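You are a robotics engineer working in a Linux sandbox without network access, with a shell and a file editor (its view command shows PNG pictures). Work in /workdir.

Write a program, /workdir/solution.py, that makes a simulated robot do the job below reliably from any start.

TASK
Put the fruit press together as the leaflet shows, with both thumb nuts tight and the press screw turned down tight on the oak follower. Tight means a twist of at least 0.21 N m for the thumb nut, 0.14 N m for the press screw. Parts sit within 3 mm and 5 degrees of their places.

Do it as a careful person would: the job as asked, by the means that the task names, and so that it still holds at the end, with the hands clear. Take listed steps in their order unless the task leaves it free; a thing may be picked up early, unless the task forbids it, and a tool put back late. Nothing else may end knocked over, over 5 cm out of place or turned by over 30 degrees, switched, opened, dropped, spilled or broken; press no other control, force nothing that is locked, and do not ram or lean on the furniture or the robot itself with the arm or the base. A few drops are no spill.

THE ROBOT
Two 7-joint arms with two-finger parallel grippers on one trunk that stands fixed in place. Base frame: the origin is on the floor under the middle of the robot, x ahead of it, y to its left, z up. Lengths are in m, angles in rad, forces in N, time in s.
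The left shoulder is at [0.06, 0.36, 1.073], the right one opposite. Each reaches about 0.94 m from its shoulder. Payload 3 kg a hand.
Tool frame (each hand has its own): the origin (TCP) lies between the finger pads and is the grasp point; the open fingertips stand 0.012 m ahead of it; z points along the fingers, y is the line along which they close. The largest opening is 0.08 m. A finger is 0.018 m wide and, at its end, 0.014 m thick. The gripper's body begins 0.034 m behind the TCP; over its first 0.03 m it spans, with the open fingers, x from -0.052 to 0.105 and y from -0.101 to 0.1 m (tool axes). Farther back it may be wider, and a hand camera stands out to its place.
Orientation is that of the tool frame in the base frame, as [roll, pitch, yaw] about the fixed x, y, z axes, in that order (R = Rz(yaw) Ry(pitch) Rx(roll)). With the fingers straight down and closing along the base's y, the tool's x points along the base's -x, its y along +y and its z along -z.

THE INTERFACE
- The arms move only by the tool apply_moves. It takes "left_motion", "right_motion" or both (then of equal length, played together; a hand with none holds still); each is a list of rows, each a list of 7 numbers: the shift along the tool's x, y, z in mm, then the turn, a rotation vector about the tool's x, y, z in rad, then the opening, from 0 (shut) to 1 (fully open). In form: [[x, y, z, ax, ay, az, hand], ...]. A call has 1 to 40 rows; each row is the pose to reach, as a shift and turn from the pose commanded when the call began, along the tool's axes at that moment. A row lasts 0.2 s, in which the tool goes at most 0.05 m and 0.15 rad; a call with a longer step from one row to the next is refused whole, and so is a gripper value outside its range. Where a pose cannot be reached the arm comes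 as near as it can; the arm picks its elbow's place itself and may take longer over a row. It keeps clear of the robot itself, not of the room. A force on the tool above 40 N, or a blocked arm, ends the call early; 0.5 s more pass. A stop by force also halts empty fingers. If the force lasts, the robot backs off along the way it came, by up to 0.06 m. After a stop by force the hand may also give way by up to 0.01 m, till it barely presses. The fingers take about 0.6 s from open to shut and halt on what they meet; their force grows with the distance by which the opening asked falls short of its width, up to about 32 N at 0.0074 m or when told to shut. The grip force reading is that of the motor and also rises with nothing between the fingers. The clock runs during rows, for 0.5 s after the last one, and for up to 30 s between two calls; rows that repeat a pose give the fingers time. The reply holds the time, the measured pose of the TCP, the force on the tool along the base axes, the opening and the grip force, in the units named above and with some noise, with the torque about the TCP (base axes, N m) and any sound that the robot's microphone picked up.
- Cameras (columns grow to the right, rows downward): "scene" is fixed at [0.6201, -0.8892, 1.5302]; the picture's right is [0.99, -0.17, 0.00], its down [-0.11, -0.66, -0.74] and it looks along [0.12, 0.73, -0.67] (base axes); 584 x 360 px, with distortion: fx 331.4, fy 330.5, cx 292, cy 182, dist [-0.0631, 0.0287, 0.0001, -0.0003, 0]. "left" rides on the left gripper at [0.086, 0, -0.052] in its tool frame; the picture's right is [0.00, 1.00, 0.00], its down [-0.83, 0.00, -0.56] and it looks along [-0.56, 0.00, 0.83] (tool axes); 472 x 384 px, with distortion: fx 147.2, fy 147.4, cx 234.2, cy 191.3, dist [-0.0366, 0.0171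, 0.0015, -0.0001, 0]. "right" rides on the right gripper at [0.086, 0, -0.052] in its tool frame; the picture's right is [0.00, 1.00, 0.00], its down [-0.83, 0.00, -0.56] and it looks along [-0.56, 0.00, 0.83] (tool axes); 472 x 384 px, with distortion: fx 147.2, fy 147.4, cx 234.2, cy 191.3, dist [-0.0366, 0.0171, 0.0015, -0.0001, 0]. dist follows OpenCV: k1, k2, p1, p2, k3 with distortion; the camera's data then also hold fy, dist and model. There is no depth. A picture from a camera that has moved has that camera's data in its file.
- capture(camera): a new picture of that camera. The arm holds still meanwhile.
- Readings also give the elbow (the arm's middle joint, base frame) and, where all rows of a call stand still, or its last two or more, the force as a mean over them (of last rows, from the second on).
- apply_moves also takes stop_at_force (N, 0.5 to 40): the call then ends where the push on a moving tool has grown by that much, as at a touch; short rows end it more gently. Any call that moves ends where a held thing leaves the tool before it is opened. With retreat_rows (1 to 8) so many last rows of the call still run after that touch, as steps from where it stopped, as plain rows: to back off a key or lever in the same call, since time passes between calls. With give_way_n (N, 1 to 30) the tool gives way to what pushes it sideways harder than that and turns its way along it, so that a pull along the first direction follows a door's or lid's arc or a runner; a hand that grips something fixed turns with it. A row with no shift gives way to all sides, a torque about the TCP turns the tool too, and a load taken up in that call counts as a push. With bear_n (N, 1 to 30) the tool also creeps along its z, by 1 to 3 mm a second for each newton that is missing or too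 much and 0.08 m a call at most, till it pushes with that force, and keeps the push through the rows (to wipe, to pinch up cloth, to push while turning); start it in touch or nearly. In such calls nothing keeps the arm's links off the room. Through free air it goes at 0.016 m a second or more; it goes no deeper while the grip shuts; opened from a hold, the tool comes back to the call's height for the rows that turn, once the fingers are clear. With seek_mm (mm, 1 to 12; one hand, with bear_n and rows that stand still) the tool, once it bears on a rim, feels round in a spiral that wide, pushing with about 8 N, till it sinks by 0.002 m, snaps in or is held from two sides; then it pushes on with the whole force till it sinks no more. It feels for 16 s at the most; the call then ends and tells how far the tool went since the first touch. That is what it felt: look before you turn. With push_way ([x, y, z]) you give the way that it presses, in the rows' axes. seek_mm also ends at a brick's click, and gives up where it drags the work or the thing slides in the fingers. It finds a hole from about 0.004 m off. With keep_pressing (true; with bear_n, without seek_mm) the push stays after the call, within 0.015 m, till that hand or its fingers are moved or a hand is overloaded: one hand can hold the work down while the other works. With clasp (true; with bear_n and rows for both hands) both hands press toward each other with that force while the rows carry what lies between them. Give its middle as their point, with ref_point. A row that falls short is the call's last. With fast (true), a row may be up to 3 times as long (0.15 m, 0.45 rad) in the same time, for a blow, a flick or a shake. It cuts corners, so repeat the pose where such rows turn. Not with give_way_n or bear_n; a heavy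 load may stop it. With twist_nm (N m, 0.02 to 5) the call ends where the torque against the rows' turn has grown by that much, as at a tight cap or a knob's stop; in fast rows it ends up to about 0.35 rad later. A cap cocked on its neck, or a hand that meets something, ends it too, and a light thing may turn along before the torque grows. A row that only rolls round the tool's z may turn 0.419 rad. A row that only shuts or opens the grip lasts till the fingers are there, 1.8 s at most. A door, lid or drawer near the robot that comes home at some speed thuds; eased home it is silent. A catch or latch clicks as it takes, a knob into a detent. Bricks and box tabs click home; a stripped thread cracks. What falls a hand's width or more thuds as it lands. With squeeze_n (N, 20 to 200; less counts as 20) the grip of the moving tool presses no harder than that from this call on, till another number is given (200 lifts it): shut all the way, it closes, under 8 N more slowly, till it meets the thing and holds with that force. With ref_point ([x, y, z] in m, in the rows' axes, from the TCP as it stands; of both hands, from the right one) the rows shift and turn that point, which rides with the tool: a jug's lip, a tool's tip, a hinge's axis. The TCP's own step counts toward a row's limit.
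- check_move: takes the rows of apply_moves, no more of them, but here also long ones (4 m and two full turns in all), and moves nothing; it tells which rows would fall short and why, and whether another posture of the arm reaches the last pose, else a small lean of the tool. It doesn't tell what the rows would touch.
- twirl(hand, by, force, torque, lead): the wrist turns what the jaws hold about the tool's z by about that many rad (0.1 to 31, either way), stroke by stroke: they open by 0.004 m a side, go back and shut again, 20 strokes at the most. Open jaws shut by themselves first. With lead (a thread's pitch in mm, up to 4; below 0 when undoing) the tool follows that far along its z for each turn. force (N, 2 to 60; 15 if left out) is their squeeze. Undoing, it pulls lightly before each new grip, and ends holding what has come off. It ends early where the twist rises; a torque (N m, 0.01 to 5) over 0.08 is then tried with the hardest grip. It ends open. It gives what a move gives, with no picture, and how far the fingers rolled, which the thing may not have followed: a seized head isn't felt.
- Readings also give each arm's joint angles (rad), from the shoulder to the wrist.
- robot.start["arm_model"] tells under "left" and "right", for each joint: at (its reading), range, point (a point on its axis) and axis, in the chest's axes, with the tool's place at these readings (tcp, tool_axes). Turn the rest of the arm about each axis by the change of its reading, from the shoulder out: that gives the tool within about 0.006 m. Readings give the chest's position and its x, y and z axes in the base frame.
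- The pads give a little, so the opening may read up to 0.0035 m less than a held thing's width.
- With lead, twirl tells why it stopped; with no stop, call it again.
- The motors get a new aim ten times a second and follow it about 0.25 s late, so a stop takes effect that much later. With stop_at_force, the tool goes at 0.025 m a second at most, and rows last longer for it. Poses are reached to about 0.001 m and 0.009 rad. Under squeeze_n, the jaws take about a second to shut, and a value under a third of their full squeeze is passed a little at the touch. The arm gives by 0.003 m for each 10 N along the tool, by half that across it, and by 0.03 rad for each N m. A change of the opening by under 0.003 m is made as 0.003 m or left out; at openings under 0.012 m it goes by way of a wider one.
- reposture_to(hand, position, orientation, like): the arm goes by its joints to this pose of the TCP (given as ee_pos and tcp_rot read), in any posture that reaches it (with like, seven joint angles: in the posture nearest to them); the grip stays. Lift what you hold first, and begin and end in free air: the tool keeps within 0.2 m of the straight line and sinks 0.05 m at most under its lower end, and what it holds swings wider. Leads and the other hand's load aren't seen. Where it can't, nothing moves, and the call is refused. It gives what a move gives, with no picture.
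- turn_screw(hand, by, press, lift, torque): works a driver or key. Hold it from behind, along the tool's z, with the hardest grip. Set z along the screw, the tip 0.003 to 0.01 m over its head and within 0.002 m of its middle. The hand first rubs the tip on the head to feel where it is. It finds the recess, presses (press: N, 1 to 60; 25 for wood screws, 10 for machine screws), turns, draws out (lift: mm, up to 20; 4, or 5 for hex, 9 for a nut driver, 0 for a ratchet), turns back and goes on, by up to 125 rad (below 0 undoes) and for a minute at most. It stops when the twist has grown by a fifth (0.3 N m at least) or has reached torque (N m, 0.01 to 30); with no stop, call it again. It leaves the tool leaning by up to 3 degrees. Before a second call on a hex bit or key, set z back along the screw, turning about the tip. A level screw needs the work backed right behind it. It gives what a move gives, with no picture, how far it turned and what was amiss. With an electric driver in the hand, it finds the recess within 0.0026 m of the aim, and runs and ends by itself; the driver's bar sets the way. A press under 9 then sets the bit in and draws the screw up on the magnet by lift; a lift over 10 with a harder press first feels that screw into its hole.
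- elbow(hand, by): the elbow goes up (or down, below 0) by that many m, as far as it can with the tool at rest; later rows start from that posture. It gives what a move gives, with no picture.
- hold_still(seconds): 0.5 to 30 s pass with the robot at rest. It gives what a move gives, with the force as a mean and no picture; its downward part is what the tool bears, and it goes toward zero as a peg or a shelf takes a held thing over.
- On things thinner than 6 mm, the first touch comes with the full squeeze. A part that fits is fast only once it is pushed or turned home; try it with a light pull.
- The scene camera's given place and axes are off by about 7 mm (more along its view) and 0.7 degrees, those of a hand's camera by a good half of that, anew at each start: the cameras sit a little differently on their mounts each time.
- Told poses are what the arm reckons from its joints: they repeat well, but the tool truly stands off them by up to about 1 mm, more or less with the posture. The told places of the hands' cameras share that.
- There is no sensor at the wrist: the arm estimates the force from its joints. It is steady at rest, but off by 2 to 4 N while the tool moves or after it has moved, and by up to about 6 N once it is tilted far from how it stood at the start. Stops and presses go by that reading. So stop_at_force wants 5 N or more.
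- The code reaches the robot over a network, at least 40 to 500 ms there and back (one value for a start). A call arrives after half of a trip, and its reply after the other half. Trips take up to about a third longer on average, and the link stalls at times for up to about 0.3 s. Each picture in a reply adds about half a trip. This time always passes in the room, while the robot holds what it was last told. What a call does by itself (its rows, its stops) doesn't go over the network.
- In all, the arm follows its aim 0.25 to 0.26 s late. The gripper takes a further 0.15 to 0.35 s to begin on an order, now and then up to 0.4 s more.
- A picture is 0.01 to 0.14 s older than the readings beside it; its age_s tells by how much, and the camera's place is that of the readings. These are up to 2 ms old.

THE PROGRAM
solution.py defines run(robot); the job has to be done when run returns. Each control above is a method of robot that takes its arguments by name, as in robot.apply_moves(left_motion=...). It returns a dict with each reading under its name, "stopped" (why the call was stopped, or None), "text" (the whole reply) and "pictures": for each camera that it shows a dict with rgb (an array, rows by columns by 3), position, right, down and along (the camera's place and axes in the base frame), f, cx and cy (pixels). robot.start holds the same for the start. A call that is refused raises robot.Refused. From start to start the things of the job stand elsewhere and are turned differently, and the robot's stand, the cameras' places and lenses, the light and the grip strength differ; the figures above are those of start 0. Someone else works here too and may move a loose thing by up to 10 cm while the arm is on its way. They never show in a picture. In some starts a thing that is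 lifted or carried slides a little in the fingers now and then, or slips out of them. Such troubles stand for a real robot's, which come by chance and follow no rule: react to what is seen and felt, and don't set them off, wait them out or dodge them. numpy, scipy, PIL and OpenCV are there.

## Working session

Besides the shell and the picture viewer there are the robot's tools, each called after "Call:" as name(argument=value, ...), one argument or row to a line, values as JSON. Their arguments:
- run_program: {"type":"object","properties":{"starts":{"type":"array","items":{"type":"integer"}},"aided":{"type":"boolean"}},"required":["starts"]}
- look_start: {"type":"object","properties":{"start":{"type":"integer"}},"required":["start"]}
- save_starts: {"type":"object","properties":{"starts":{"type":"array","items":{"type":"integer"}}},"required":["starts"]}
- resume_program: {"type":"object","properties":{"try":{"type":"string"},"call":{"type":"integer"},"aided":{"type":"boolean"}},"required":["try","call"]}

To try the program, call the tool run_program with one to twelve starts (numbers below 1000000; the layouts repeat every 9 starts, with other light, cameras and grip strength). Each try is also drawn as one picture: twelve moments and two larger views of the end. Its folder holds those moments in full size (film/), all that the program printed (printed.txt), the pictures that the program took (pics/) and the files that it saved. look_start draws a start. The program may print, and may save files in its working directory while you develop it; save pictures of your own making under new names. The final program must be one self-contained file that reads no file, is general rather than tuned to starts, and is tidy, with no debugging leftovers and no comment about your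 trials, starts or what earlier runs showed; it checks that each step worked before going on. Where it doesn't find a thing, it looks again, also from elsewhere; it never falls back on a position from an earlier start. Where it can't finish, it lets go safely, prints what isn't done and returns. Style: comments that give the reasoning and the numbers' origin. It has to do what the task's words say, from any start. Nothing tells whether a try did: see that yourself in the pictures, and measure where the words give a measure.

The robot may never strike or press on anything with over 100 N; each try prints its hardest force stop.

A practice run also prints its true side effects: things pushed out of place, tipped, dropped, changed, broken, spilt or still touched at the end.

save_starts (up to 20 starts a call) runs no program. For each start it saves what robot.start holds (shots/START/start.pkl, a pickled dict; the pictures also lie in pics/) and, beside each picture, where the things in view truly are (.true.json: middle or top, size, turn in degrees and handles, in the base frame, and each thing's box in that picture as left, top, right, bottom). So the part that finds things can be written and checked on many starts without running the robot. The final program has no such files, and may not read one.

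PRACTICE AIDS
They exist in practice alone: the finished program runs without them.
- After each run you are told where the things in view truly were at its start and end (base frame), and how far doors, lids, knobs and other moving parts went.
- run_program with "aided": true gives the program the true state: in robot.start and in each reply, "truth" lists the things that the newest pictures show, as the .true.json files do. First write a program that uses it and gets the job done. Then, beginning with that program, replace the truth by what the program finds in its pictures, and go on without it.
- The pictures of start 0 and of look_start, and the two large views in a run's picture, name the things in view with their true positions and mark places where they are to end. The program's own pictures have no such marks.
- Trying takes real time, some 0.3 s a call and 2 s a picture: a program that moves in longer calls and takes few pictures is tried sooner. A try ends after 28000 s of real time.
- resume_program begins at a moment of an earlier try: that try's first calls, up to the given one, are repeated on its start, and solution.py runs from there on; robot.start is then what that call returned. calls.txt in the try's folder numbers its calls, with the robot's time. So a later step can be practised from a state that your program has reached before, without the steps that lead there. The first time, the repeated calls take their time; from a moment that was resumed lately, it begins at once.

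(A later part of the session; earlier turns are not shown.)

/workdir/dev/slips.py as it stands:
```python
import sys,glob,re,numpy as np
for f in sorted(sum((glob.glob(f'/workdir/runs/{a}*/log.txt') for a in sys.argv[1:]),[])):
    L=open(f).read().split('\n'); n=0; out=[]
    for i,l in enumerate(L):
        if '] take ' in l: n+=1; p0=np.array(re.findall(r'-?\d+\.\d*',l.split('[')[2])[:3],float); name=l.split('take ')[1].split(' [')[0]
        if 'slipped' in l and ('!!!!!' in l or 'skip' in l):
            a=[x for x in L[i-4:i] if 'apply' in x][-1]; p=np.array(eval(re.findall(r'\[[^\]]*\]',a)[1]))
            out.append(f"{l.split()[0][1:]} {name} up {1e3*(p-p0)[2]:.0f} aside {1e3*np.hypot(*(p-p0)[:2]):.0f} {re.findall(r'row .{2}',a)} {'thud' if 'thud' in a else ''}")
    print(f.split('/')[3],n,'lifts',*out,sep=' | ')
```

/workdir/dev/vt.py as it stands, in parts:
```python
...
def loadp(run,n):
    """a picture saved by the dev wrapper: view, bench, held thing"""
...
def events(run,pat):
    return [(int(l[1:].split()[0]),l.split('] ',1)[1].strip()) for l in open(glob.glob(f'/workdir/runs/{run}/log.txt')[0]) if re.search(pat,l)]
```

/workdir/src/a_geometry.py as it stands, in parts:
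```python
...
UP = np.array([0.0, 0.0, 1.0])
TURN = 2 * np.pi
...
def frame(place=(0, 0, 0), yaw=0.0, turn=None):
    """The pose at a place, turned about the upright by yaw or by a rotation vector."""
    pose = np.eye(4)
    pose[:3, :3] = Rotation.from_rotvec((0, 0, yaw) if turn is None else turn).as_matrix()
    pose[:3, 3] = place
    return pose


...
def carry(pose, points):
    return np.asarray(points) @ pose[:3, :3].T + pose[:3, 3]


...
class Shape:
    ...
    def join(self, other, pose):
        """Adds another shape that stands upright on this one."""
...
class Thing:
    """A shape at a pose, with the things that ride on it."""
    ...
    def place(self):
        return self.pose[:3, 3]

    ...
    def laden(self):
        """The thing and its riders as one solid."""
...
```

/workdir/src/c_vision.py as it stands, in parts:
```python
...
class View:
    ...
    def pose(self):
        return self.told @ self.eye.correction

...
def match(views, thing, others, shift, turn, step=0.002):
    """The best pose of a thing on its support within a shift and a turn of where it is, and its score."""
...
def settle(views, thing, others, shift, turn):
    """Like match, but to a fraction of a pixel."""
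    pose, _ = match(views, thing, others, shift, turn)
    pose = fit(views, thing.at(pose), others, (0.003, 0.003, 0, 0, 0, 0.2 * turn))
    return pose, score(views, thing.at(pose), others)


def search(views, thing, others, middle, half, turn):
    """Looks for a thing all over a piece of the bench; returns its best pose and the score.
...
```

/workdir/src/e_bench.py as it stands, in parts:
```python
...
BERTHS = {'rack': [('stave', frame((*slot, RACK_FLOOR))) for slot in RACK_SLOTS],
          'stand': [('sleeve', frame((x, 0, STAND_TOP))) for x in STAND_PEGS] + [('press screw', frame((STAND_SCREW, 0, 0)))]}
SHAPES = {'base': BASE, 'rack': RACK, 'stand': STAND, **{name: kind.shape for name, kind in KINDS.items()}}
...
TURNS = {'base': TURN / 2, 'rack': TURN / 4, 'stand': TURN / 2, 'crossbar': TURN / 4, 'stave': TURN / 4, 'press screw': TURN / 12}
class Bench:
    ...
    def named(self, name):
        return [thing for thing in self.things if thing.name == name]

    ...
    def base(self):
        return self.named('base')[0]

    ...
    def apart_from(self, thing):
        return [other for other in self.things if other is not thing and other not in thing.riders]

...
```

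```bash
cd /workdir; awk '/===== put in sleeve 1/,/===== put in sleeve 2/' runs/023_start18/log.txt | grep -vE "apply" | cut -c1-150 | head -40;  awk '/===== put in press/,0' runs/023_start20/log.txt | grep -vE "apply" | cut -c1-150 | head -20
```

```text
[238 578] ===== put in sleeve 1 of 2
[238 578] take sleeve left [ 0.723  0.391  0.822 -0.111  0.298 -0.033]
[239 584] adopt [-0.4  0.2  2.8 -5.6 -2.  -3.6]
[241 587] look l drift [-0.8 -1.  -0.7  3.7 -7.2 -1.6]
[241 587] settle stand [-0.2  0.2  0. ] [ 0.  0. -4.] 0.35
[241 587] !!!!! Mishap the sleeve is no longer where it was
[241 587] ===== put in sleeve 1 of 2
[243 590] look l drift [-1.3 -0.6 -1.1 -4.2 -1.8  3.7]
[243 590] settle stand [0.2 0.  0. ] [0. 0. 6.] 0.36
[243 590] search stand [0.7328 0.392  0.74  ] 0.15 up [0. 0. 1.] score 0.36
[243 590] take sleeve left [ 0.723  0.391  0.822 -0.109  0.298 -0.033]
[245 595] look l drift [-0.8 -1.1 -0.8  0.1 -7.1 -0.8]
[245 595] settle stand [-0.1 -0.2  0. ] [ 0.  0. -4.] 0.35
[245 595] !!!!! Mishap the sleeve is no longer where it was
[245 595] ===== put in sleeve 1 of 2
[247 598] look l drift [-1.2 -0.6 -0.4  4.6 -3.1 -1.5]
[247 598] settle stand [-0.1  0.1  0. ] [0. 0. 6.] 0.37
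[247 598] search stand [0.7327 0.3919 0.74  ] 0.15 up [0. 0. 1.] score 0.37
[247 598] take sleeve left [ 0.723  0.391  0.822 -0.107  0.298 -0.032]
[249 603] look l drift [-0.7 -0.5 -1.  -2.4 -2.   0.1]
[249 603] settle stand [ 0.4 -0.   0. ] [ 0.  0. -6.] 0.33
[249 603] !!!!! Mishap the sleeve is no longer where it was
[249 603] ===== put in sleeve 1 of 2
[251 606] look l drift [-1.3 -0.7 -0.8 -0.2 -4.9  1.8]
[251 606] settle stand [ 0.3 -0.1  0. ] [0. 0. 3.] 0.38
[251 606] search stand [0.7334 0.3918 0.74  ] 0.15 up [0. 0. 1.] score 0.38
[251 606] take sleeve left [ 0.724  0.391  0.822 -0.109  0.298 -0.033]
[253 610] look l drift [-0.6 -0.8 -1.1  4.6 -2.9  1.1]
[253 610] settle stand [-0.4  0.1  0. ] [ 0.  0. -3.] 0.33
[253 610] !!!!! Mishap the sleeve is no longer where it was
[253 610] ===== put in sleeve 1 of 2
[255 613] look l drift [-0.6 -1.1 -0.7  2.8  1.1  1.6]
[255 613] settle stand [-0.1  0.2  0. ] [0. 0. 6.] 0.36
[255 613] search stand [0.7328 0.392  0.74  ] 0.15 up [0. 0. 1.] score 0.36
[255 613] take sleeve left [ 0.723  0.391  0.822 -0.107  0.298 -0.032]
[257 618] look l drift [-0.8 -0.9 -1.5  1.8 -5.3 -2.4]
[257 618] settle stand [-0.3 -0.   0. ] [ 0.  0. -6.] 0.34
[257 618] !!!!! Mishap the sleeve is no longer where it was
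[257 618] ===== put in sleeve 1 of 2
[259 621] look l drift [-0.6 -0.6 -1.   2.5  3.1  1.5]
[344 1222] ===== put in press screw 1 of 1
[344 1222] take press screw left [ 0.684  0.447  0.832 -0.183  0.     0.   ]
[347 1228] look l drift [-0.6 -0.4 -0.3  3.2  2.   0. ]
[347 1228] settle stand [0.1 0.2 0. ] [0. 0. 1.] 0.29
[347 1228] settle press screw [0.3 0.2 0. ] [   0.    0. -527.] 0.26
[347 1228] !!!!! Mishap the press screw is no longer where it was
[347 1228] ===== put in press screw 1 of 1
[349 1231] look l drift [-0.7 -0.4  0.5  1.9  3.1 -1.4]
[349 1231] settle stand [0.1 0.3 0. ] [0. 0. 2.] 0.35
[349 1231] search stand [0.6444 0.4543 0.74  ] 2.96 up [0. 0. 1.] score 0.32
[349 1231] take press screw left [ 0.684  0.447  0.832 -0.181  0.     0.   ]
[351 1234] look l drift [-0.3 -0.4 -1.1  2.5 -1.2 -6.5]
[351 1234] settle stand [-0.1  0.1  0. ] [ 0.  0. -0.] 0.29
[351 1234] settle press screw [ 0.4 -0.1  0. ] [   0.    0. -524.] 0.26
[351 1234] !!!!! Mishap the press screw is no longer where it was
[351 1234] ===== put in press screw 1 of 1
[353 1237] look l drift [-0.7 -0.3 -0.2  3.4  2.3 -4.5]
[353 1237] settle stand [0.1 0.2 0. ] [ 0.  0. -1.] 0.36
[353 1237] search stand [0.6445 0.4545 0.74  ] 2.96 up [0. 0. 1.] score 0.30
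[353 1237] take press screw left [ 0.684  0.447  0.832 -0.183  0.     0.   ]
```

```bash
cd /workdir; export OMP_NUM_THREADS=1; python3 dev/v.py -o -s 2.4 -z 90,60,380,300 023_start18 241 243 023_start20 347 349
```

```text
(no output)
```

View /workdir/tmp/a.png

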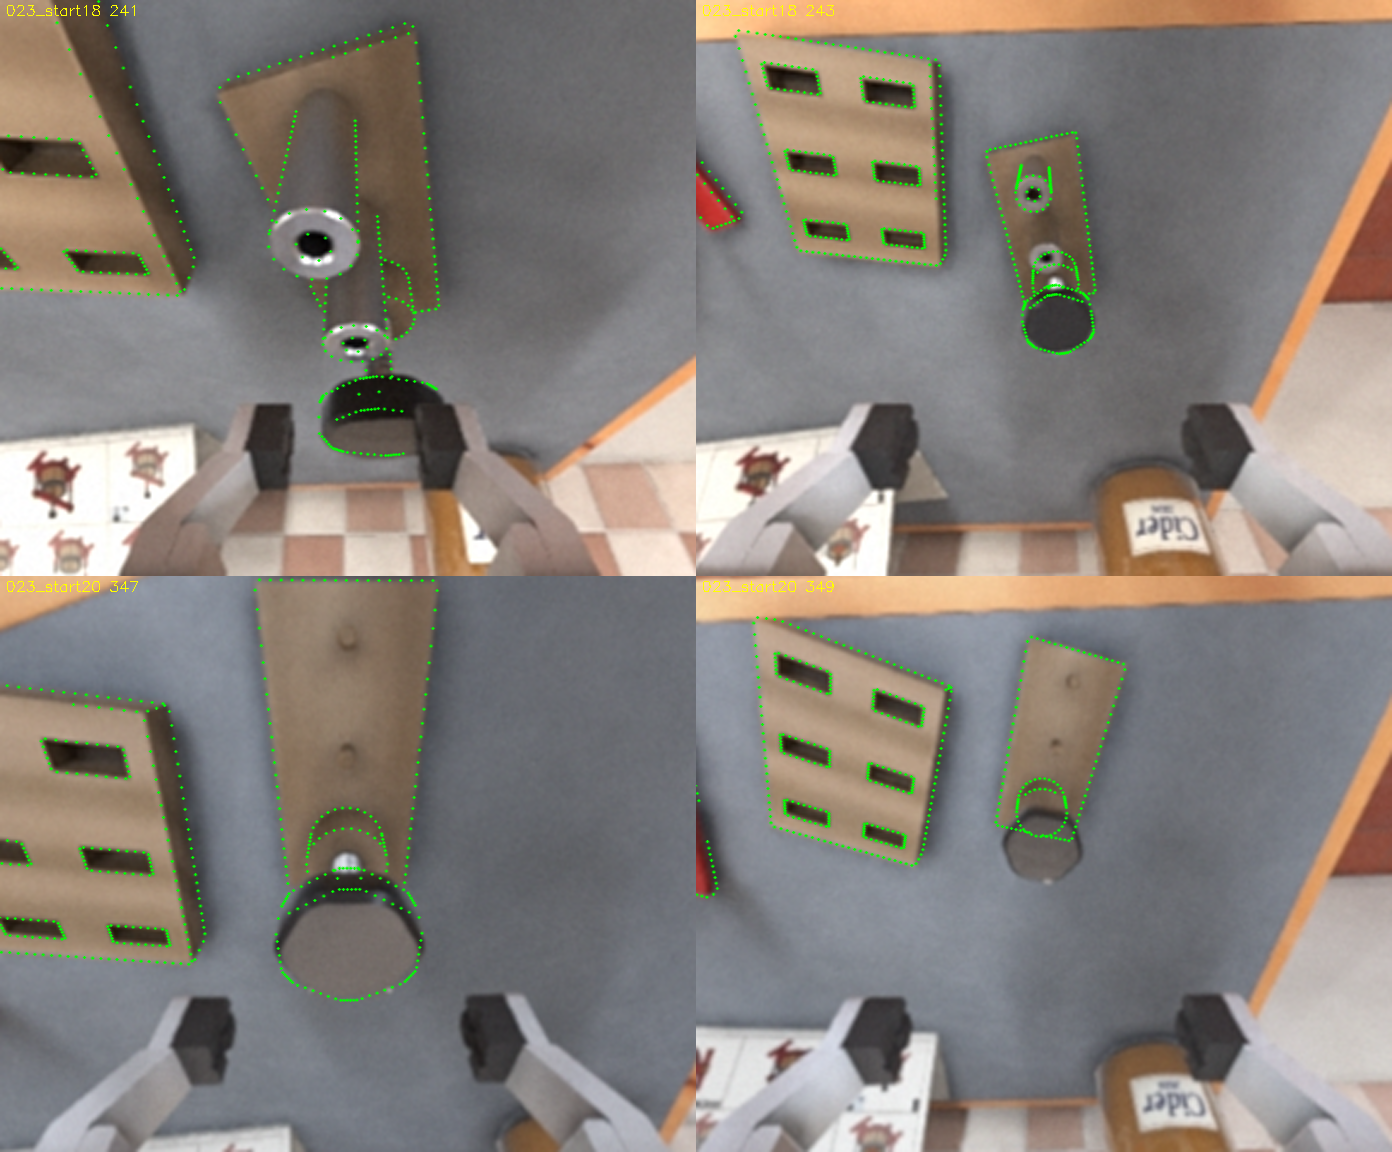

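```bash
cd /workdir; awk '/===== put in thumb nut 2/,/===== put in press/' runs/023_start19/log.txt | grep -vE "apply|adopt" | cut -c1-150 | awk '/felt/{n++; if(n>6 && n%8) next} {print}' | head -90; for s in 18 19 20 21 22 23; do grep -A6 -m1 "take stave" runs/023_start$s/log.txt >/dev/null; grep -E "apply . 1 " runs/023_start$s/log.txt | awk '{print $NF}' | sort -n | tail -1; done
```

```text
[342 761] ===== put in thumb nut 2 of 2
[342 761] take thumb nut right [ 0.788 -0.357  0.755  0.785  0.     0.   ]
[345 769] look r drift [-0.3  0.4 -0.3  0.2 -0.4  0.4]
[345 769] settle thumb nut [0.5 0.6 0. ] [0. 0. 0.] 0.45
[349 774] look r drift [-0.3  0.8  0.   0.4 -0.1  0.1]
[349 774] lower thumb nut [-0.    -0.125  0.19 ] [ 0.672 -0.017  0.945  1.394  0.     0.   ]
[350 776] !!!!! Mishap the thumb nut slipped out of the fingers
[350 776] ===== put in thumb nut 2 of 2
[352 778] look r drift [ 0.   0.7  0.1 -2.1  0.3 -3.6]
[352 778] search thumb nut [ 0.8103 -0.3907  0.7403] 0.00 up [0. 0. 1.] score 0.48
[352 778] take thumb nut right [ 0.81  -0.391  0.755  0.785  0.     0.   ]
[354 781] look r drift [-0.4  0.2 -0.3  0.2  1.1 -4. ]
[354 781] settle thumb nut [-0.8 -3.6  0. ] [0. 0. 0.] 0.40
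[358 786] look r drift [ 0.6 -0.2  0.1  0.4 -3.5  3.5]
[358 786] lower thumb nut [-0.    -0.125  0.19 ] [ 0.672 -0.017  0.945  1.394  0.     0.   ]
[360 791] look r drift [-0.2 -0.  -0.7 -4.4 -0.8 -1.9]
[360 791] inhand thumb nut [-0.5 -0.5 -0.2] [ 0. -0. -0.] base [0.2 1.1 0. ] [ 0.  0. -1.] 0.45
[362 795] felt thumb nut True [ 0.1  0.  16. ] [-1.  2.  4.]
[364 796] look r drift [-0.2 -0.1 -0.2  0.1 -1.7 -3.6]
[364 796] inhand thumb nut [ 0. -0.  0.] [ 0. -0. -0.] base [0.3 0.4 0. ] [ 0.  0. -0.] 0.45
[366 801] felt thumb nut True [ 0.4  0.4 15.8] [ 2. -3. -2.]
[369 805] felt thumb nut True [ 1.2 -0.9 15.8] [ 2. -4. -2.]
[372 810] felt thumb nut True [ 1.   0.3 15.8] [-3.  4.  7.]
[375 814] felt thumb nut True [-0.2  0.5 15.9] [ 2. -3. -1.]
[378 819] felt thumb nut True [ 0.   0.4 15.6] [-4.  3. -2.]
[384 828] felt thumb nut True [ 0.3 -1.2 15.8] [-4.  3. -1.]
[408 866] felt thumb nut True [-0.9 -0.5 14.2] [ 3. -0. -2.]
[432 904] felt thumb nut True [ 2.7  1.3 14.9] [ 0.  0. -1.]
[456 941] felt thumb nut True [-2.2 -1.9 14.3] [ 1. -3. -2.]
[475 969] !!!!! Mishap the thumb nut does not go in
[475 969] ===== put in thumb nut 2 of 2
[478 977] take thumb nut right [ 0.687 -0.253  0.755  0.964  0.     0.   ]
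[480 979] look r drift [ 0.5 -1.   0.6  1.9  0.5 -0.3]
[480 979] settle thumb nut [ 1.3 -1.2  0. ] [0. 0. 0.] 0.41
[484 984] look r drift [ 0.  -0.9  0.2  3.7 -0.2 -2.3]
[484 984] lower thumb nut [ 0.    -0.125  0.19 ] [ 0.673 -0.016  0.945  1.393  0.     0.   ]
[486 988] look r drift [-0.2 -0.1  0.3 -0.   3.5 -0.6]
[486 988] inhand thumb nut [0.1 0.1 0. ] [ 0. -0. -0.] base [-0.1 -0.3  0. ] [ 0.  0. -1.] 0.43
[490 994] look r drift [-0.1 -0.7 -0.2  0.5 -0.6  2.3]
[490 994] inhand thumb nut [ 0. -0.  0.] [-0. -0.  0.] base [-0.   0.1  0. ] [0. 0. 0.] 0.44
[492 998] felt thumb nut True [ 0.2 -0.3 15.2] [-2. -3.  0.]
[516 1036] felt thumb nut True [ 2.6 -0.6 14.7] [-4. -1. -8.]
[540 1073] felt thumb nut True [-1.5 -1.2 15.4] [ 3. -3. -2.]
[564 1110] felt thumb nut True [ 1.   2.5 15.5] [ 2. -3. -2.]
[588 1149] felt thumb nut True [-2.1 -3.   7.5] [ 2. -1. -2.]
[589 1150] ===== tighten thumb nut 1 of 2
[592 1158] look l drift [-0.5 -0.9 -0.4  0.5 -5.2  1.2]
[595 1231]    twirl l 0  [0.6519, 0.234, 0.9501] [0.8, 1.1, 0.9] 0.0446 0.0  {'fingers rolled': 18.85, 'strokes': 7}
[596 1297]    twirl l 0  [0.652, 0.2337, 0.9469] [-0.9, 0.3, -0.5] 0.0446 0.1  {'fingers rolled': 15.708, 'strokes': 6}
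[597 1333]    twirl l 0  [0.652, 0.2339, 0.946] [-1.2, 1.9, 0.1] 0.0446 0.0 the twist at the wrist rose to the torque asked for {'fingers rolled': 3.2
[598 1346]    twirl l 0  [0.6518, 0.2345, 0.9463] [1.0, 2.0, -0.7] 0.0446 0.0 the twist at the wrist rose to the torque asked for {'fingers rolled': 0
[600 1353] touch [0.6515 0.2333 0.9463] -0.3
[600 1353] ===== tighten thumb nut 2 of 2
[603 1360] look r drift [-0.6 -0.2 -1.3 -0.8 -0.9 -1.9]
[606 1432]    twirl r 0  [0.6727, -0.0158, 0.9524] [-0.1, -1.7, -0.5] 0.0443 0.1  {'fingers rolled': 18.5, 'strokes': 7}
[607 1499]    twirl r 0  [0.6731, -0.0163, 0.9497] [-0.9, -0.2, -1.0] 0.0443 0.1  {'fingers rolled': 15.708, 'strokes': 6}
[608 1536]    twirl r 0  [0.6735, -0.0167, 0.9493] [0.2, 0.6, -0.8] 0.0445 0.0 the twist at the wrist rose to the torque asked for {'fingers rolled': 
[609 1552]    twirl r 0  [0.6729, -0.0162, 0.9496] [-0.3, -2.0, -0.8] 0.0445 0.1  {'fingers rolled': 0.995, 'strokes': 2}
[610 1567]    twirl r 0  [0.6746, -0.0158, 0.9498] [-1.5, -1.7, -0.7] 0.0445 0.1 the twist at the wrist rose to the torque asked for {'fingers rolled'
[611 1584]    twirl r 0  [0.6751, -0.0167, 0.9493] [0.1, -1.3, 0.7] 0.0445 0.1  {'fingers rolled': 0.995, 'strokes': 2}
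[613 1593] touch [ 0.6721 -0.0158  0.9463] -0.5
[613 1593] !!!!! Mishap the thumb nut is not tight on its seat
[613 1593] ===== tighten thumb nut 2 of 2
[615 1595] look r drift [-0.4  0.5  0.  -2.6  0.9  7. ]
[618 1626]    twirl r 0  [0.6727, -0.0158, 0.9458] [0.3, -1.6, 0.2] 0.0456 0.0 the twist at the wrist rose to the torque asked for {'fingers rolled': 
[619 1641]    twirl r 0  [0.6726, -0.0161, 0.9458] [-0.5, -1.8, -1.8] 0.0446 0.1 the twist at the wrist rose to the torque asked for {'fingers rolled'
[621 1648] touch [ 0.6722 -0.0162  0.9463] -0.4
[621 1648] ===== put in press screw 1 of 1
28.6
28.6
32.4
24.6
31.5
41.4
```

```bash
cd /workdir; export OMP_NUM_THREADS=1; python3 dev/v.py -o -s 4 -c 3 -z 175,130,295,230 023_start19 345 349 354 358 360 364 480 484 490
```

```text
(no output)
```

View /workdir/tmp/a.png

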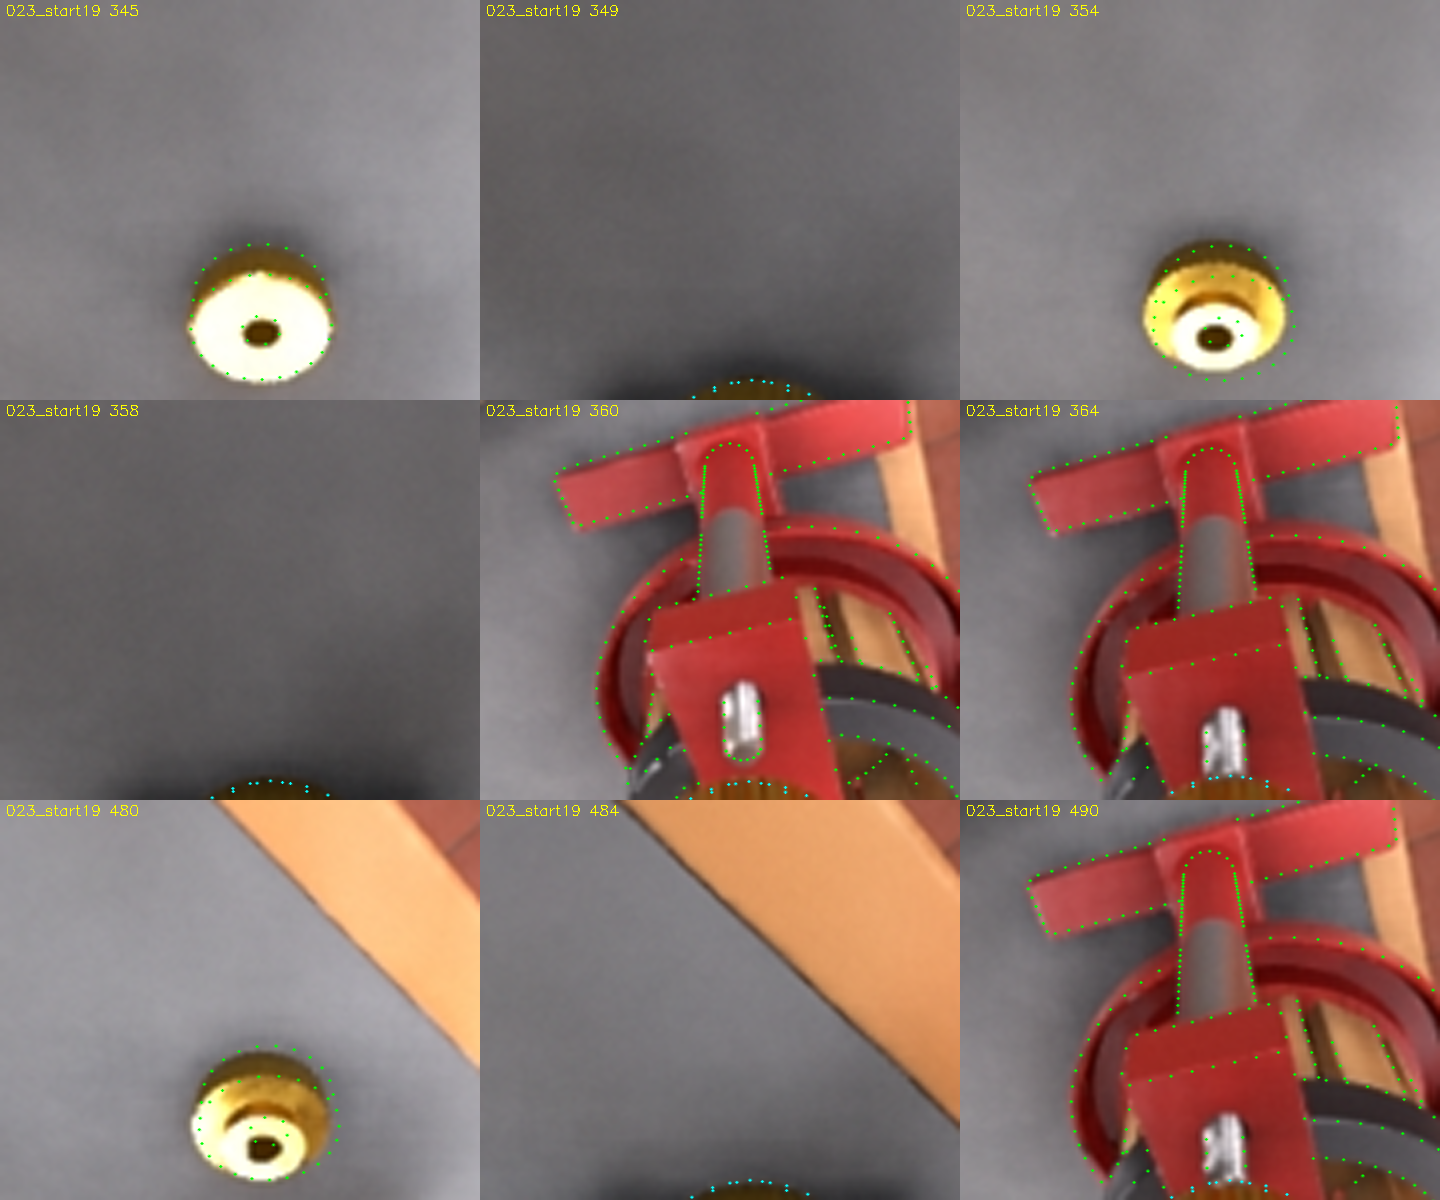

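```bash
cd /workdir; export OMP_NUM_THREADS=1; cat > dev/t11.py <<'E'
# scores of true things and best false hits in the overviews, for variants of the edge map
exec(open('/workdir/dev/vt.py').read())
from multiprocessing import Pool
cv2.setNumThreads(1)
def remap(v,floor,k,chroma,blur):
    im=v.image; m=im.mean(2,keepdims=True); c=im-m
    if blur: c=cv2.GaussianBlur(c,(0,0),blur)
    im=m+chroma*c
    su,sv=(cv2.Scharr(im,-1,*w)/32 for w in ((1,0),(0,1)))
    uu,vv,uv=(su*su).mean(2),(sv*sv).mean(2),(su*sv).mean(2); t=uu+vv
    v.ways=np.dstack([uu-vv,2*uv])/(t+floor+k*np.percentile(t,25))[...,None]; return np.percentile(t,[25,50])
VAR=[None,(9,3,1,0),(3,6,1,0),(2,6,2,0.7),(4,6,3,0.7),(1,4,2,0.7)]
def one(run):
    ev=events(run,'look|search'); n0=[n for n,l in ev if 'search rack' in l][0]; looks=[n for n,l in ev if 'look' in l]
    pre=[n for n in looks if n<=n0]; ns=[pre[-12],pre[-11],pre[-6],pre[-1]]
    _,b,_=loadp(run,[n for n in looks if n>n0][0]); b.base.pose=loadp(run,n0)[1].base.pose
    L=[loadp(run,n)[0] for n in ns]; eyes={v.side:v.eye for v in L}
    for v in L: v.eye=eyes[v.side]
    out={}; middle=carry(b.front,(0.19,b.base.place[1],0))
    for vi,var in enumerate(VAR):
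        if var: med=[remap(v,*var) for v in L]
        if vi==1: print(run,np.round(med,1).tolist(),flush=True)
        for name in 'rack','stand','hoop','follower','thumb nut':
            true=min(settle(L,t.laden(),b.apart_from(t),0.004,0.05)[1] for t in b.named(name))
            th=Thing(name,SHAPES[name],frame(b.height*UP)); th.riders=[Thing(p,SHAPES[p],th.pose@q) for p,q in BERTHS.get(name,[])]
            out[name,vi]=true,search(L,th.laden(),b.things,middle,(0.24,0.6),TURNS.get(name,0))[1]
        for name in 'sleeve','press screw','stave':
            out[name,vi]=min([match(L,t,b.things,0.002,TURN/12*(name=='press screw'),0.001)[1] for t in b.named(name)]+[9]),len(b.named(name))
    return out
if __name__=='__main__':
    runs=[os.path.basename(r) for r in sorted(glob.glob('runs/02[23]_*'))]
    R=Pool(2).map(one,runs,1)
    for k in sorted(R[0]):
        a=np.array([r[k] for r in R]); print(k,VAR[k[1]],'true',np.sort(a[:,0])[[0,1,len(a)//2]].round(2),'false',np.sort(a[:,1])[[0,len(a)//2,-2,-1]].round(2))
E
time python3 dev/t11.py
```

```text
multiprocessing.pool.RemoteTraceback: 
"""
Traceback (most recent call last):
  File "/workdir/dev/t11.py", line 16, in one
    _,b,_=loadp(run,[n for n in looks if n>n0][0]); b.base.pose=loadp(run,n0)[1].base.pose
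                                                                ~~~~~^^^^^^^^
  File "<string>", line 37, in loadp
IndexError: list index out of range
"""

The above exception was the direct cause of the following exception:

Traceback (most recent call last):
  File "/workdir/dev/t11.py", line 32, in <module>
    R=Pool(2).map(one,runs,1)
IndexError: list index out of range

real	0m1.242s
user	0m1.384s
sys	0m0.346s
```

```bash
cd /workdir; export OMP_NUM_THREADS=1; sed -i 's/b.base.pose=loadp(run,n0)\[1\].base.pose/b.base.pose=loadp(run,pre[-1])[1].base.pose/' dev/t11.py; time python3 dev/t11.py
```

```text
022_start11 [[0.7, 2.4], [3.3, 8.2], [0.6, 2.0], [3.2, 8.1]]
022_start10 [[2.5, 6.8], [1.8, 5.1], [2.3, 6.0], [1.5, 4.4]]
022_start12 [[1.2, 3.3], [3.0, 7.2], [1.1, 3.0], [2.8, 7.0]]
022_start13 [[1.8, 5.0], [0.9, 3.0], [1.7, 4.6], [0.8, 2.9]]
022_start14 [[1.1, 3.1], [0.6, 2.2], [1.0, 3.2], [0.5, 1.9]]
022_start15 [[0.8, 2.6], [1.0, 3.4], [0.7, 2.6], [0.8, 3.0]]
022_start16 [[0.8, 2.6], [2.1, 6.0], [0.6, 2.0], [1.8, 5.3]]
022_start17 [[0.8, 2.7], [3.2, 8.6], [0.7, 2.6], [3.0, 8.0]]
022_start9 [[0.8, 2.7], [1.2, 4.0], [0.6, 2.4], [1.1, 3.6]]
023_start18 [[1.5, 4.5], [0.6, 2.3], [1.3, 4.1], [0.6, 2.4]]
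023_start19 [[3.3, 8.3], [1.1, 3.9], [3.2, 8.5], [0.9, 3.4]]
023_start20 [[1.1, 3.3], [2.3, 6.6], [1.2, 3.6], [2.2, 6.1]]
023_start21 [[1.0, 3.7], [1.9, 5.6], [0.8, 3.1], [1.6, 5.0]]
023_start22 [[1.5, 4.6], [1.4, 4.1], [1.3, 4.3], [1.3, 4.0]]
023_start23 [[2.0, 4.8], [1.1, 4.3], [1.9, 4.5], [0.8, 3.5]]
('follower', 0) None true [0.35 0.43 0.5 ] false [0.03 0.07 0.09 0.11]
('follower', 1) (9, 3, 1, 0) true [0.39 0.46 0.52] false [0.05 0.08 0.1  0.13]
('follower', 2) (3, 6, 1, 0) true [0.38 0.47 0.53] false [0.05 0.08 0.1  0.14]
('follower', 3) (2, 6, 2, 0.7) true [0.44 0.51 0.56] false [0.04 0.08 0.09 0.15]
('follower', 4) (4, 6, 3, 0.7) true [0.47 0.52 0.57] false [0.04 0.08 0.09 0.15]
('follower', 5) (1, 4, 2, 0.7) true [0.46 0.53 0.57] false [0.04 0.08 0.1  0.16]
('hoop', 0) None true [0.47 0.51 0.63] false [0.44 0.52 0.57 0.57]
('hoop', 1) (9, 3, 1, 0) true [0.5  0.54 0.66] false [0.48 0.54 0.58 0.58]
('hoop', 2) (3, 6, 1, 0) true [0.49 0.55 0.67] false [0.48 0.54 0.58 0.58]
('hoop', 3) (2, 6, 2, 0.7) true [0.49 0.54 0.67] false [0.47 0.54 0.58 0.58]
('hoop', 4) (4, 6, 3, 0.7) true [0.47 0.51 0.65] false [0.45 0.52 0.57 0.58]
('hoop', 5) (1, 4, 2, 0.7) true [0.51 0.56 0.69] false [0.5  0.55 0.58 0.59]
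('press screw', 0) None true [0.38 0.39 0.59] false [1. 1. 1. 1.]
('press screw', 1) (9, 3, 1, 0) true [0.4 0.4 0.6] false [1. 1. 1. 1.]
('press screw', 2) (3, 6, 1, 0) true [0.4  0.41 0.61] false [1. 1. 1. 1.]
('press screw', 3) (2, 6, 2, 0.7) true [0.4  0.41 0.61] false [1. 1. 1. 1.]
('press screw', 4) (4, 6, 3, 0.7) true [0.39 0.4  0.6 ] false [1. 1. 1. 1.]
('press screw', 5) (1, 4, 2, 0.7) true [0.42 0.42 0.62] false [1. 1. 1. 1.]
('rack', 0) None true [0.42 0.45 0.49] false [0.04 0.06 0.07 0.09]
('rack', 1) (9, 3, 1, 0) true [0.45 0.48 0.52] false [0.05 0.06 0.09 0.09]
('rack', 2) (3, 6, 1, 0) true [0.45 0.48 0.52] false [0.05 0.07 0.09 0.09]
('rack', 3) (2, 6, 2, 0.7) true [0.49 0.51 0.56] false [0.05 0.07 0.1  0.1 ]
('rack', 4) (4, 6, 3, 0.7) true [0.51 0.51 0.57] false [0.05 0.07 0.1  0.11]
('rack', 5) (1, 4, 2, 0.7) true [0.51 0.52 0.57] false [0.05 0.07 0.1  0.11]
('sleeve', 0) None true [0.2  0.26 0.37] false [2. 2. 2. 2.]
('sleeve', 1) (9, 3, 1, 0) true [0.22 0.29 0.39] false [2. 2. 2. 2.]
('sleeve', 2) (3, 6, 1, 0) true [0.22 0.28 0.4 ] false [2. 2. 2. 2.]
('sleeve', 3) (2, 6, 2, 0.7) true [0.21 0.28 0.41] false [2. 2. 2. 2.]
('sleeve', 4) (4, 6, 3, 0.7) true [0.2  0.27 0.41] false [2. 2. 2. 2.]
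('sleeve', 5) (1, 4, 2, 0.7) true [0.22 0.3  0.43] false [2. 2. 2. 2.]
('stand', 0) None true [0.33 0.36 0.44] false [0.02 0.07 0.11 0.11]
('stand', 1) (9, 3, 1, 0) true [0.36 0.4  0.48] false [0.06 0.08 0.11 0.11]
('stand', 2) (3, 6, 1, 0) true [0.36 0.39 0.49] false [0.06 0.08 0.11 0.11]
('stand', 3) (2, 6, 2, 0.7) true [0.4  0.41 0.52] false [0.06 0.08 0.12 0.12]
('stand', 4) (4, 6, 3, 0.7) true [0.41 0.42 0.53] false [0.06 0.08 0.12 0.12]
('stand', 5) (1, 4, 2, 0.7) true [0.43 0.44 0.54] false [0.06 0.09 0.12 0.13]
('stave', 0) None true [0.39 0.41 0.47] false [11. 11. 11. 11.]
('stave', 1) (9, 3, 1, 0) true [0.41 0.42 0.49] false [11. 11. 11. 11.]
('stave', 2) (3, 6, 1, 0) true [0.41 0.43 0.49] false [11. 11. 11. 11.]
('stave', 3) (2, 6, 2, 0.7) true [0.45 0.45 0.52] false [11. 11. 11. 11.]
('stave', 4) (4, 6, 3, 0.7) true [0.45 0.45 0.51] false [11. 11. 11. 11.]
('stave', 5) (1, 4, 2, 0.7) true [0.45 0.47 0.52] false [11. 11. 11. 11.]
('thumb nut', 0) None true [0.45 0.48 0.6 ] false [0.08 0.13 0.44 0.44]
('thumb nut', 1) (9, 3, 1, 0) true [0.46 0.49 0.62] false [0.1  0.14 0.45 0.45]
('thumb nut', 2) (3, 6, 1, 0) true [0.47 0.49 0.63] false [0.1  0.14 0.45 0.45]
('thumb nut', 3) (2, 6, 2, 0.7) true [0.52 0.52 0.68] false [0.1  0.15 0.47 0.52]
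('thumb nut', 4) (4, 6, 3, 0.7) true [0.53 0.54 0.7 ] false [0.1  0.16 0.48 0.54]
('thumb nut', 5) (1, 4, 2, 0.7) true [0.52 0.53 0.69] false [0.1  0.17 0.48 0.48]
real	8m27.903s
user	15m36.212s
sys	0m8.985s
```

```bash
cd /workdir; cat > dev/felt.py <<'E'
import sys,glob,re,collections
R=collections.defaultdict(list)
for r in sys.argv[1:]:
  for f in sorted(glob.glob(f'runs/{r}*/log.txt')):
    cur=None
    for l in open(f):
        m=re.search(r'\] lower ([a-z ]+) \[',l)
        if m: cur=[]; R[m.group(1)].append((f.split('/')[1].split('start')[1],cur))
        m=re.search(r'\] felt [a-z ]+ (True|False) \[(.*?)\]',l)
        if m: cur.append(('' if m.group(1)=='True' else '~')+m.group(2).split()[2])
for k,v in R.items():
    if k=='stave': v=[x for x in v if len(x[1])!=2 or abs(float(x[1][1].strip('~')))>1.5]
    print(k,' | '.join(s+': '+' '.join(c if len(c)<9 else c[:4]+[f'..{len(c)}..']+c[-2:]) for s,c in v))
E
python3 dev/felt.py 023; python3 dev/slips.py 023
```

```text
drain disc 18: 1. | 19:  | 19: ~0.2 | 20: 0.8 | 21: -0.2 | 22: ~0.1 | 23: ~0.4
stave 18: ~24.5 14.9 -0.6 | 19: ~24.1 15.4 16.1 15.4 15.7 -0.5 | 19: ~24.5 3.4 | 20: ~25.1 17.4 17.2 1.1 | 22: ~24.5 15.2 ~-0.3
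hoop 18: 8. | 19: 14.4 14.7 15. 14.2 14.3 14.6 13.3 | 20: ~7.6 | 21: 11.1 | 22: 12. | 23: 11.2
follower 18: 1.3 | 19: 0.4 | 20: 0.9 | 21: 0.3 | 22: 0.4 | 23: 0.9
sleeve 18: ~9.6 | 18: 9.6 | 19: ~10.1 | 19:  | 19: ~9.8 | 20: ~9.7 | 20: ~9.9 | 21: ~11.6 | 21: ~9.4 | 22: ~10.3 | 22: ~10.9 | 23: ~10.5 | 23: ~9.4
crossbar 18: 34.2 32.6 13.9 -0.1 | 19: ~-0.6 | 20: 13.6 9.4 -0.4 | 21: 13.9 ~-0.4 | 22: 13.4 13.5 ~-0.6 | 23: 7.6 6.6 34.6 34.5 34.5 34.6 0.4
thumb nut 18: 16. 15.7 16. 7.4 | 18: 7.9 | 19: 7.6 | 19:  | 19: 16. 15.8 15.8 15.8 ..38.. 18. 17.9 | 19: 15.1 15.2 14.9 14.9 ..34.. 15.3 7.5 | 20:  | 20: 7.8 | 20: 7.4 | 21: 7.3 | 21: 14.7 7.9 | 22: 13.7 14. 13.6 13.8 14.1 7. | 22: 7.7 | 23: 7.8 | 23: 14.7 7.9
press screw 18: ~17. | 19: 16.6 | 21: 16.6 | 22: 17.3 | 23: 16.8
023_start18 | 26 | lifts
023_start19 | 25 | lifts | 44 drain disc left up 147 aside 1 ['row 6 ']  | 297 sleeve left up 93 aside 0 ['row 4 ']  | 350 thumb nut right up 111 aside 2 ['row 5 '] 
023_start20 | 28 | lifts | 291 thumb nut right up 163 aside 1 ['row 6 '] thud
023_start21 | 20 | lifts
023_start22 | 20 | lifts
023_start23 | 20 | lifts
```

```bash
cd /workdir; export OMP_NUM_THREADS=1; awk '/lower hoop/,/===== put in foll/' runs/023_start19/log.txt | grep -vE "adopt" | cut -c1-110 | grep -E " F |felt|inhand|touch|lower|look"; grep -E "inhand (crossbar|thumb)" runs/023_start{18,22,23}/log.txt | cut -c10-150
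```

```text
[236 528] lower hoop [0.    0.    0.117] [ 0.598  0.085  0.88  -1.225  0.     0.   ]
[238 534] look l drift [-0.3  0.7  0.1  3.9  0.6 -6.2]
[238 534] inhand hoop [ 0.  -0.1 -0. ] [ 0.  1. -0.] base [-0.2  1.   0. ] [0. 0. 2.] 0.38
[240 538]    apply l 13 F [0.5969, 0.0857, 0.8945] [0.1, 1.4, -0.4] 0.017 27.5 stopped in row 10 (left hand): 
[240 538] felt hoop True [-0.1 -0.4 14.4] [4. 0. 2.]
[242 539] look l drift [-0.3  0.3 -0.2  5.9  0.9 -2.7]
[242 539] inhand hoop [ 0. -0. -0.] [-0. -0. -0.] base [0.2 0.1 0. ] [0. 0. 2.] 0.4
[244 543]    apply l 13 F [0.5974, 0.0863, 0.8949] [-0.5, 0.5, 0.9] 0.017 28.3 stopped in row 8 (left hand): t
[244 543] felt hoop True [-0.3  0.1 14.7] [2. 1. 0.]
[247 548]    apply l 13 F [0.599, 0.0856, 0.8951] [-1.6, 0.4, -0.5] 0.017 27.8 stopped in row 9 (left hand): t
[247 548] felt hoop True [ 1.8  0.9 15. ] [ 3. -4. -6.]
[250 553]    apply l 13 F [0.5992, 0.0867, 0.8945] [-1.3, 1.0, -1.2] 0.017 27.7 stopped in row 10 (left hand):
[250 553] felt hoop True [ 0.3  1.8 14.2] [ 0. -1.  2.]
[253 558]    apply l 13 F [0.5975, 0.0867, 0.8946] [-0.5, 0.0, -0.1] 0.017 27.8 stopped in row 9 (left hand): 
[253 558] felt hoop True [-0.7  0.4 14.3] [ 0. -1.  2.]
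[256 563]    apply l 13 F [0.5975, 0.086, 0.8947] [-2.9, -1.0, -0.6] 0.017 27.8 stopped in row 9 (left hand): 
[256 563] felt hoop True [ 0.6 -0.1 14.6] [ 2. -6. -6.]
[259 568]    apply l 13 F [0.5977, 0.0853, 0.8933] [-0.4, 1.9, -0.1] 0.017 27.9 stopped in row 10 (left hand):
[259 568] felt hoop True [ 0.6 -0.2 13.3] [ 4. -2.  4.]
[262 578]    apply l 21 F [0.7201, 0.1478, 0.8911] [0.8, -0.1, 2.5] 0.0 21.3 stopped in row 21 (left hand): th
[262 578] touch [0.7188 0.1491 0.8783] 0.8
[264 586]    apply l 21 F [0.6004, 0.1381, 0.8905] [0.2, 1.5, 1.0] 0.0 21.9 stopped in row 20 (left hand): the
[264 586] touch [0.5998 0.1387 0.8783] 0.2
[266 595]    apply l 21 F [0.6678, 0.0407, 0.8914] [1.2, -0.3, 2.1] 0.0 21.9 stopped in row 21 (left hand): th
[266 595] touch [0.6683 0.0408 0.8783] 0.3
[266 595] ===== put in follower 1 of 1
start18/log.txt:[294 702] inhand crossbar [-0.1  0.1  0. ] [-0. -1. -2.] base [-1.7 -0.3  0. ] [ 0.  0. -0.] 0.41
start18/log.txt:[298 707] inhand crossbar [0. 0. 0.] [ 0. -0.  0.] base [0.8 1.1 0. ] [0. 0. 0.] 0.48
start18/log.txt:[315 744] inhand thumb nut [-0.1  0.  -0.1] [-1.  1.  0.] base [ 0.8 -0.6  0. ] [ 0.  0. -2.] 0.27
start18/log.txt:[319 749] inhand thumb nut [0. 0. 0.] [-0.  0. -0.] base [-0.4 -0.7 -0. ] [ 0.  0. -1.] 0.26
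start18/log.txt:[336 784] inhand thumb nut [-0.  -0.1 -0.1] [-1.  1. -0.] base [0.4 2.4 0. ] [0. 0. 0.] 0.39
start22/log.txt:[269 684] inhand crossbar [0.4 0.4 0.2] [-0.  2. -3.] base [-2.1  0.3  0. ] [ 0.  0. -0.] 0.48
start22/log.txt:[273 691] inhand crossbar [0. 0. 0.] [-0. -0.  0.] base [0.3 0.5 0. ] [ 0.  0. -0.] 0.5
start22/log.txt:[287 726] inhand thumb nut [ 0.3 -0.   0.2] [ 0.  1. -0.] base [0.2 0.3 0. ] [ 0.  0. -1.] 0.41
start22/log.txt:[291 733] inhand thumb nut [-0. -0. -0.] [ 0.  0. -0.] base [ 0.3 -0.2  0. ] [ 0.  0. -1.] 0.41
start22/log.txt:[314 780] inhand thumb nut [0.2 0.2 0. ] [-0.  0.  0.] base [-0.8 -1.2  0. ] [ 0.  0. -2.] 0.34
start23/log.txt:[266 566] inhand crossbar [0.4 0.2 0.1] [-0. -1. -0.] base [-0.7  0.1  0. ] [0. 0. 0.] 0.34
start23/log.txt:[270 572] inhand crossbar [-0.  0.  0.] [ 0. -0. -0.] base [0.1 0.2 0. ] [ 0.  0. -0.] 0.42
start23/log.txt:[313 647] inhand thumb nut [0.4 0.4 0.1] [-1.  1.  0.] base [ 0.1 -0.9  0. ] [ 0.  0. -2.] 0.37
start23/log.txt:[324 667] inhand thumb nut [0.6 0.5 0.2] [-1.  1.  0.] base [-0.3  0.8  0. ] [0. 0. 1.] 0.44
start23/log.txt:[328 671] inhand thumb nut [-0. -0.  0.] [ 0. -0. -0.] base [-0.  -0.6  0. ] [0. 0. 0.] 0.44
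```

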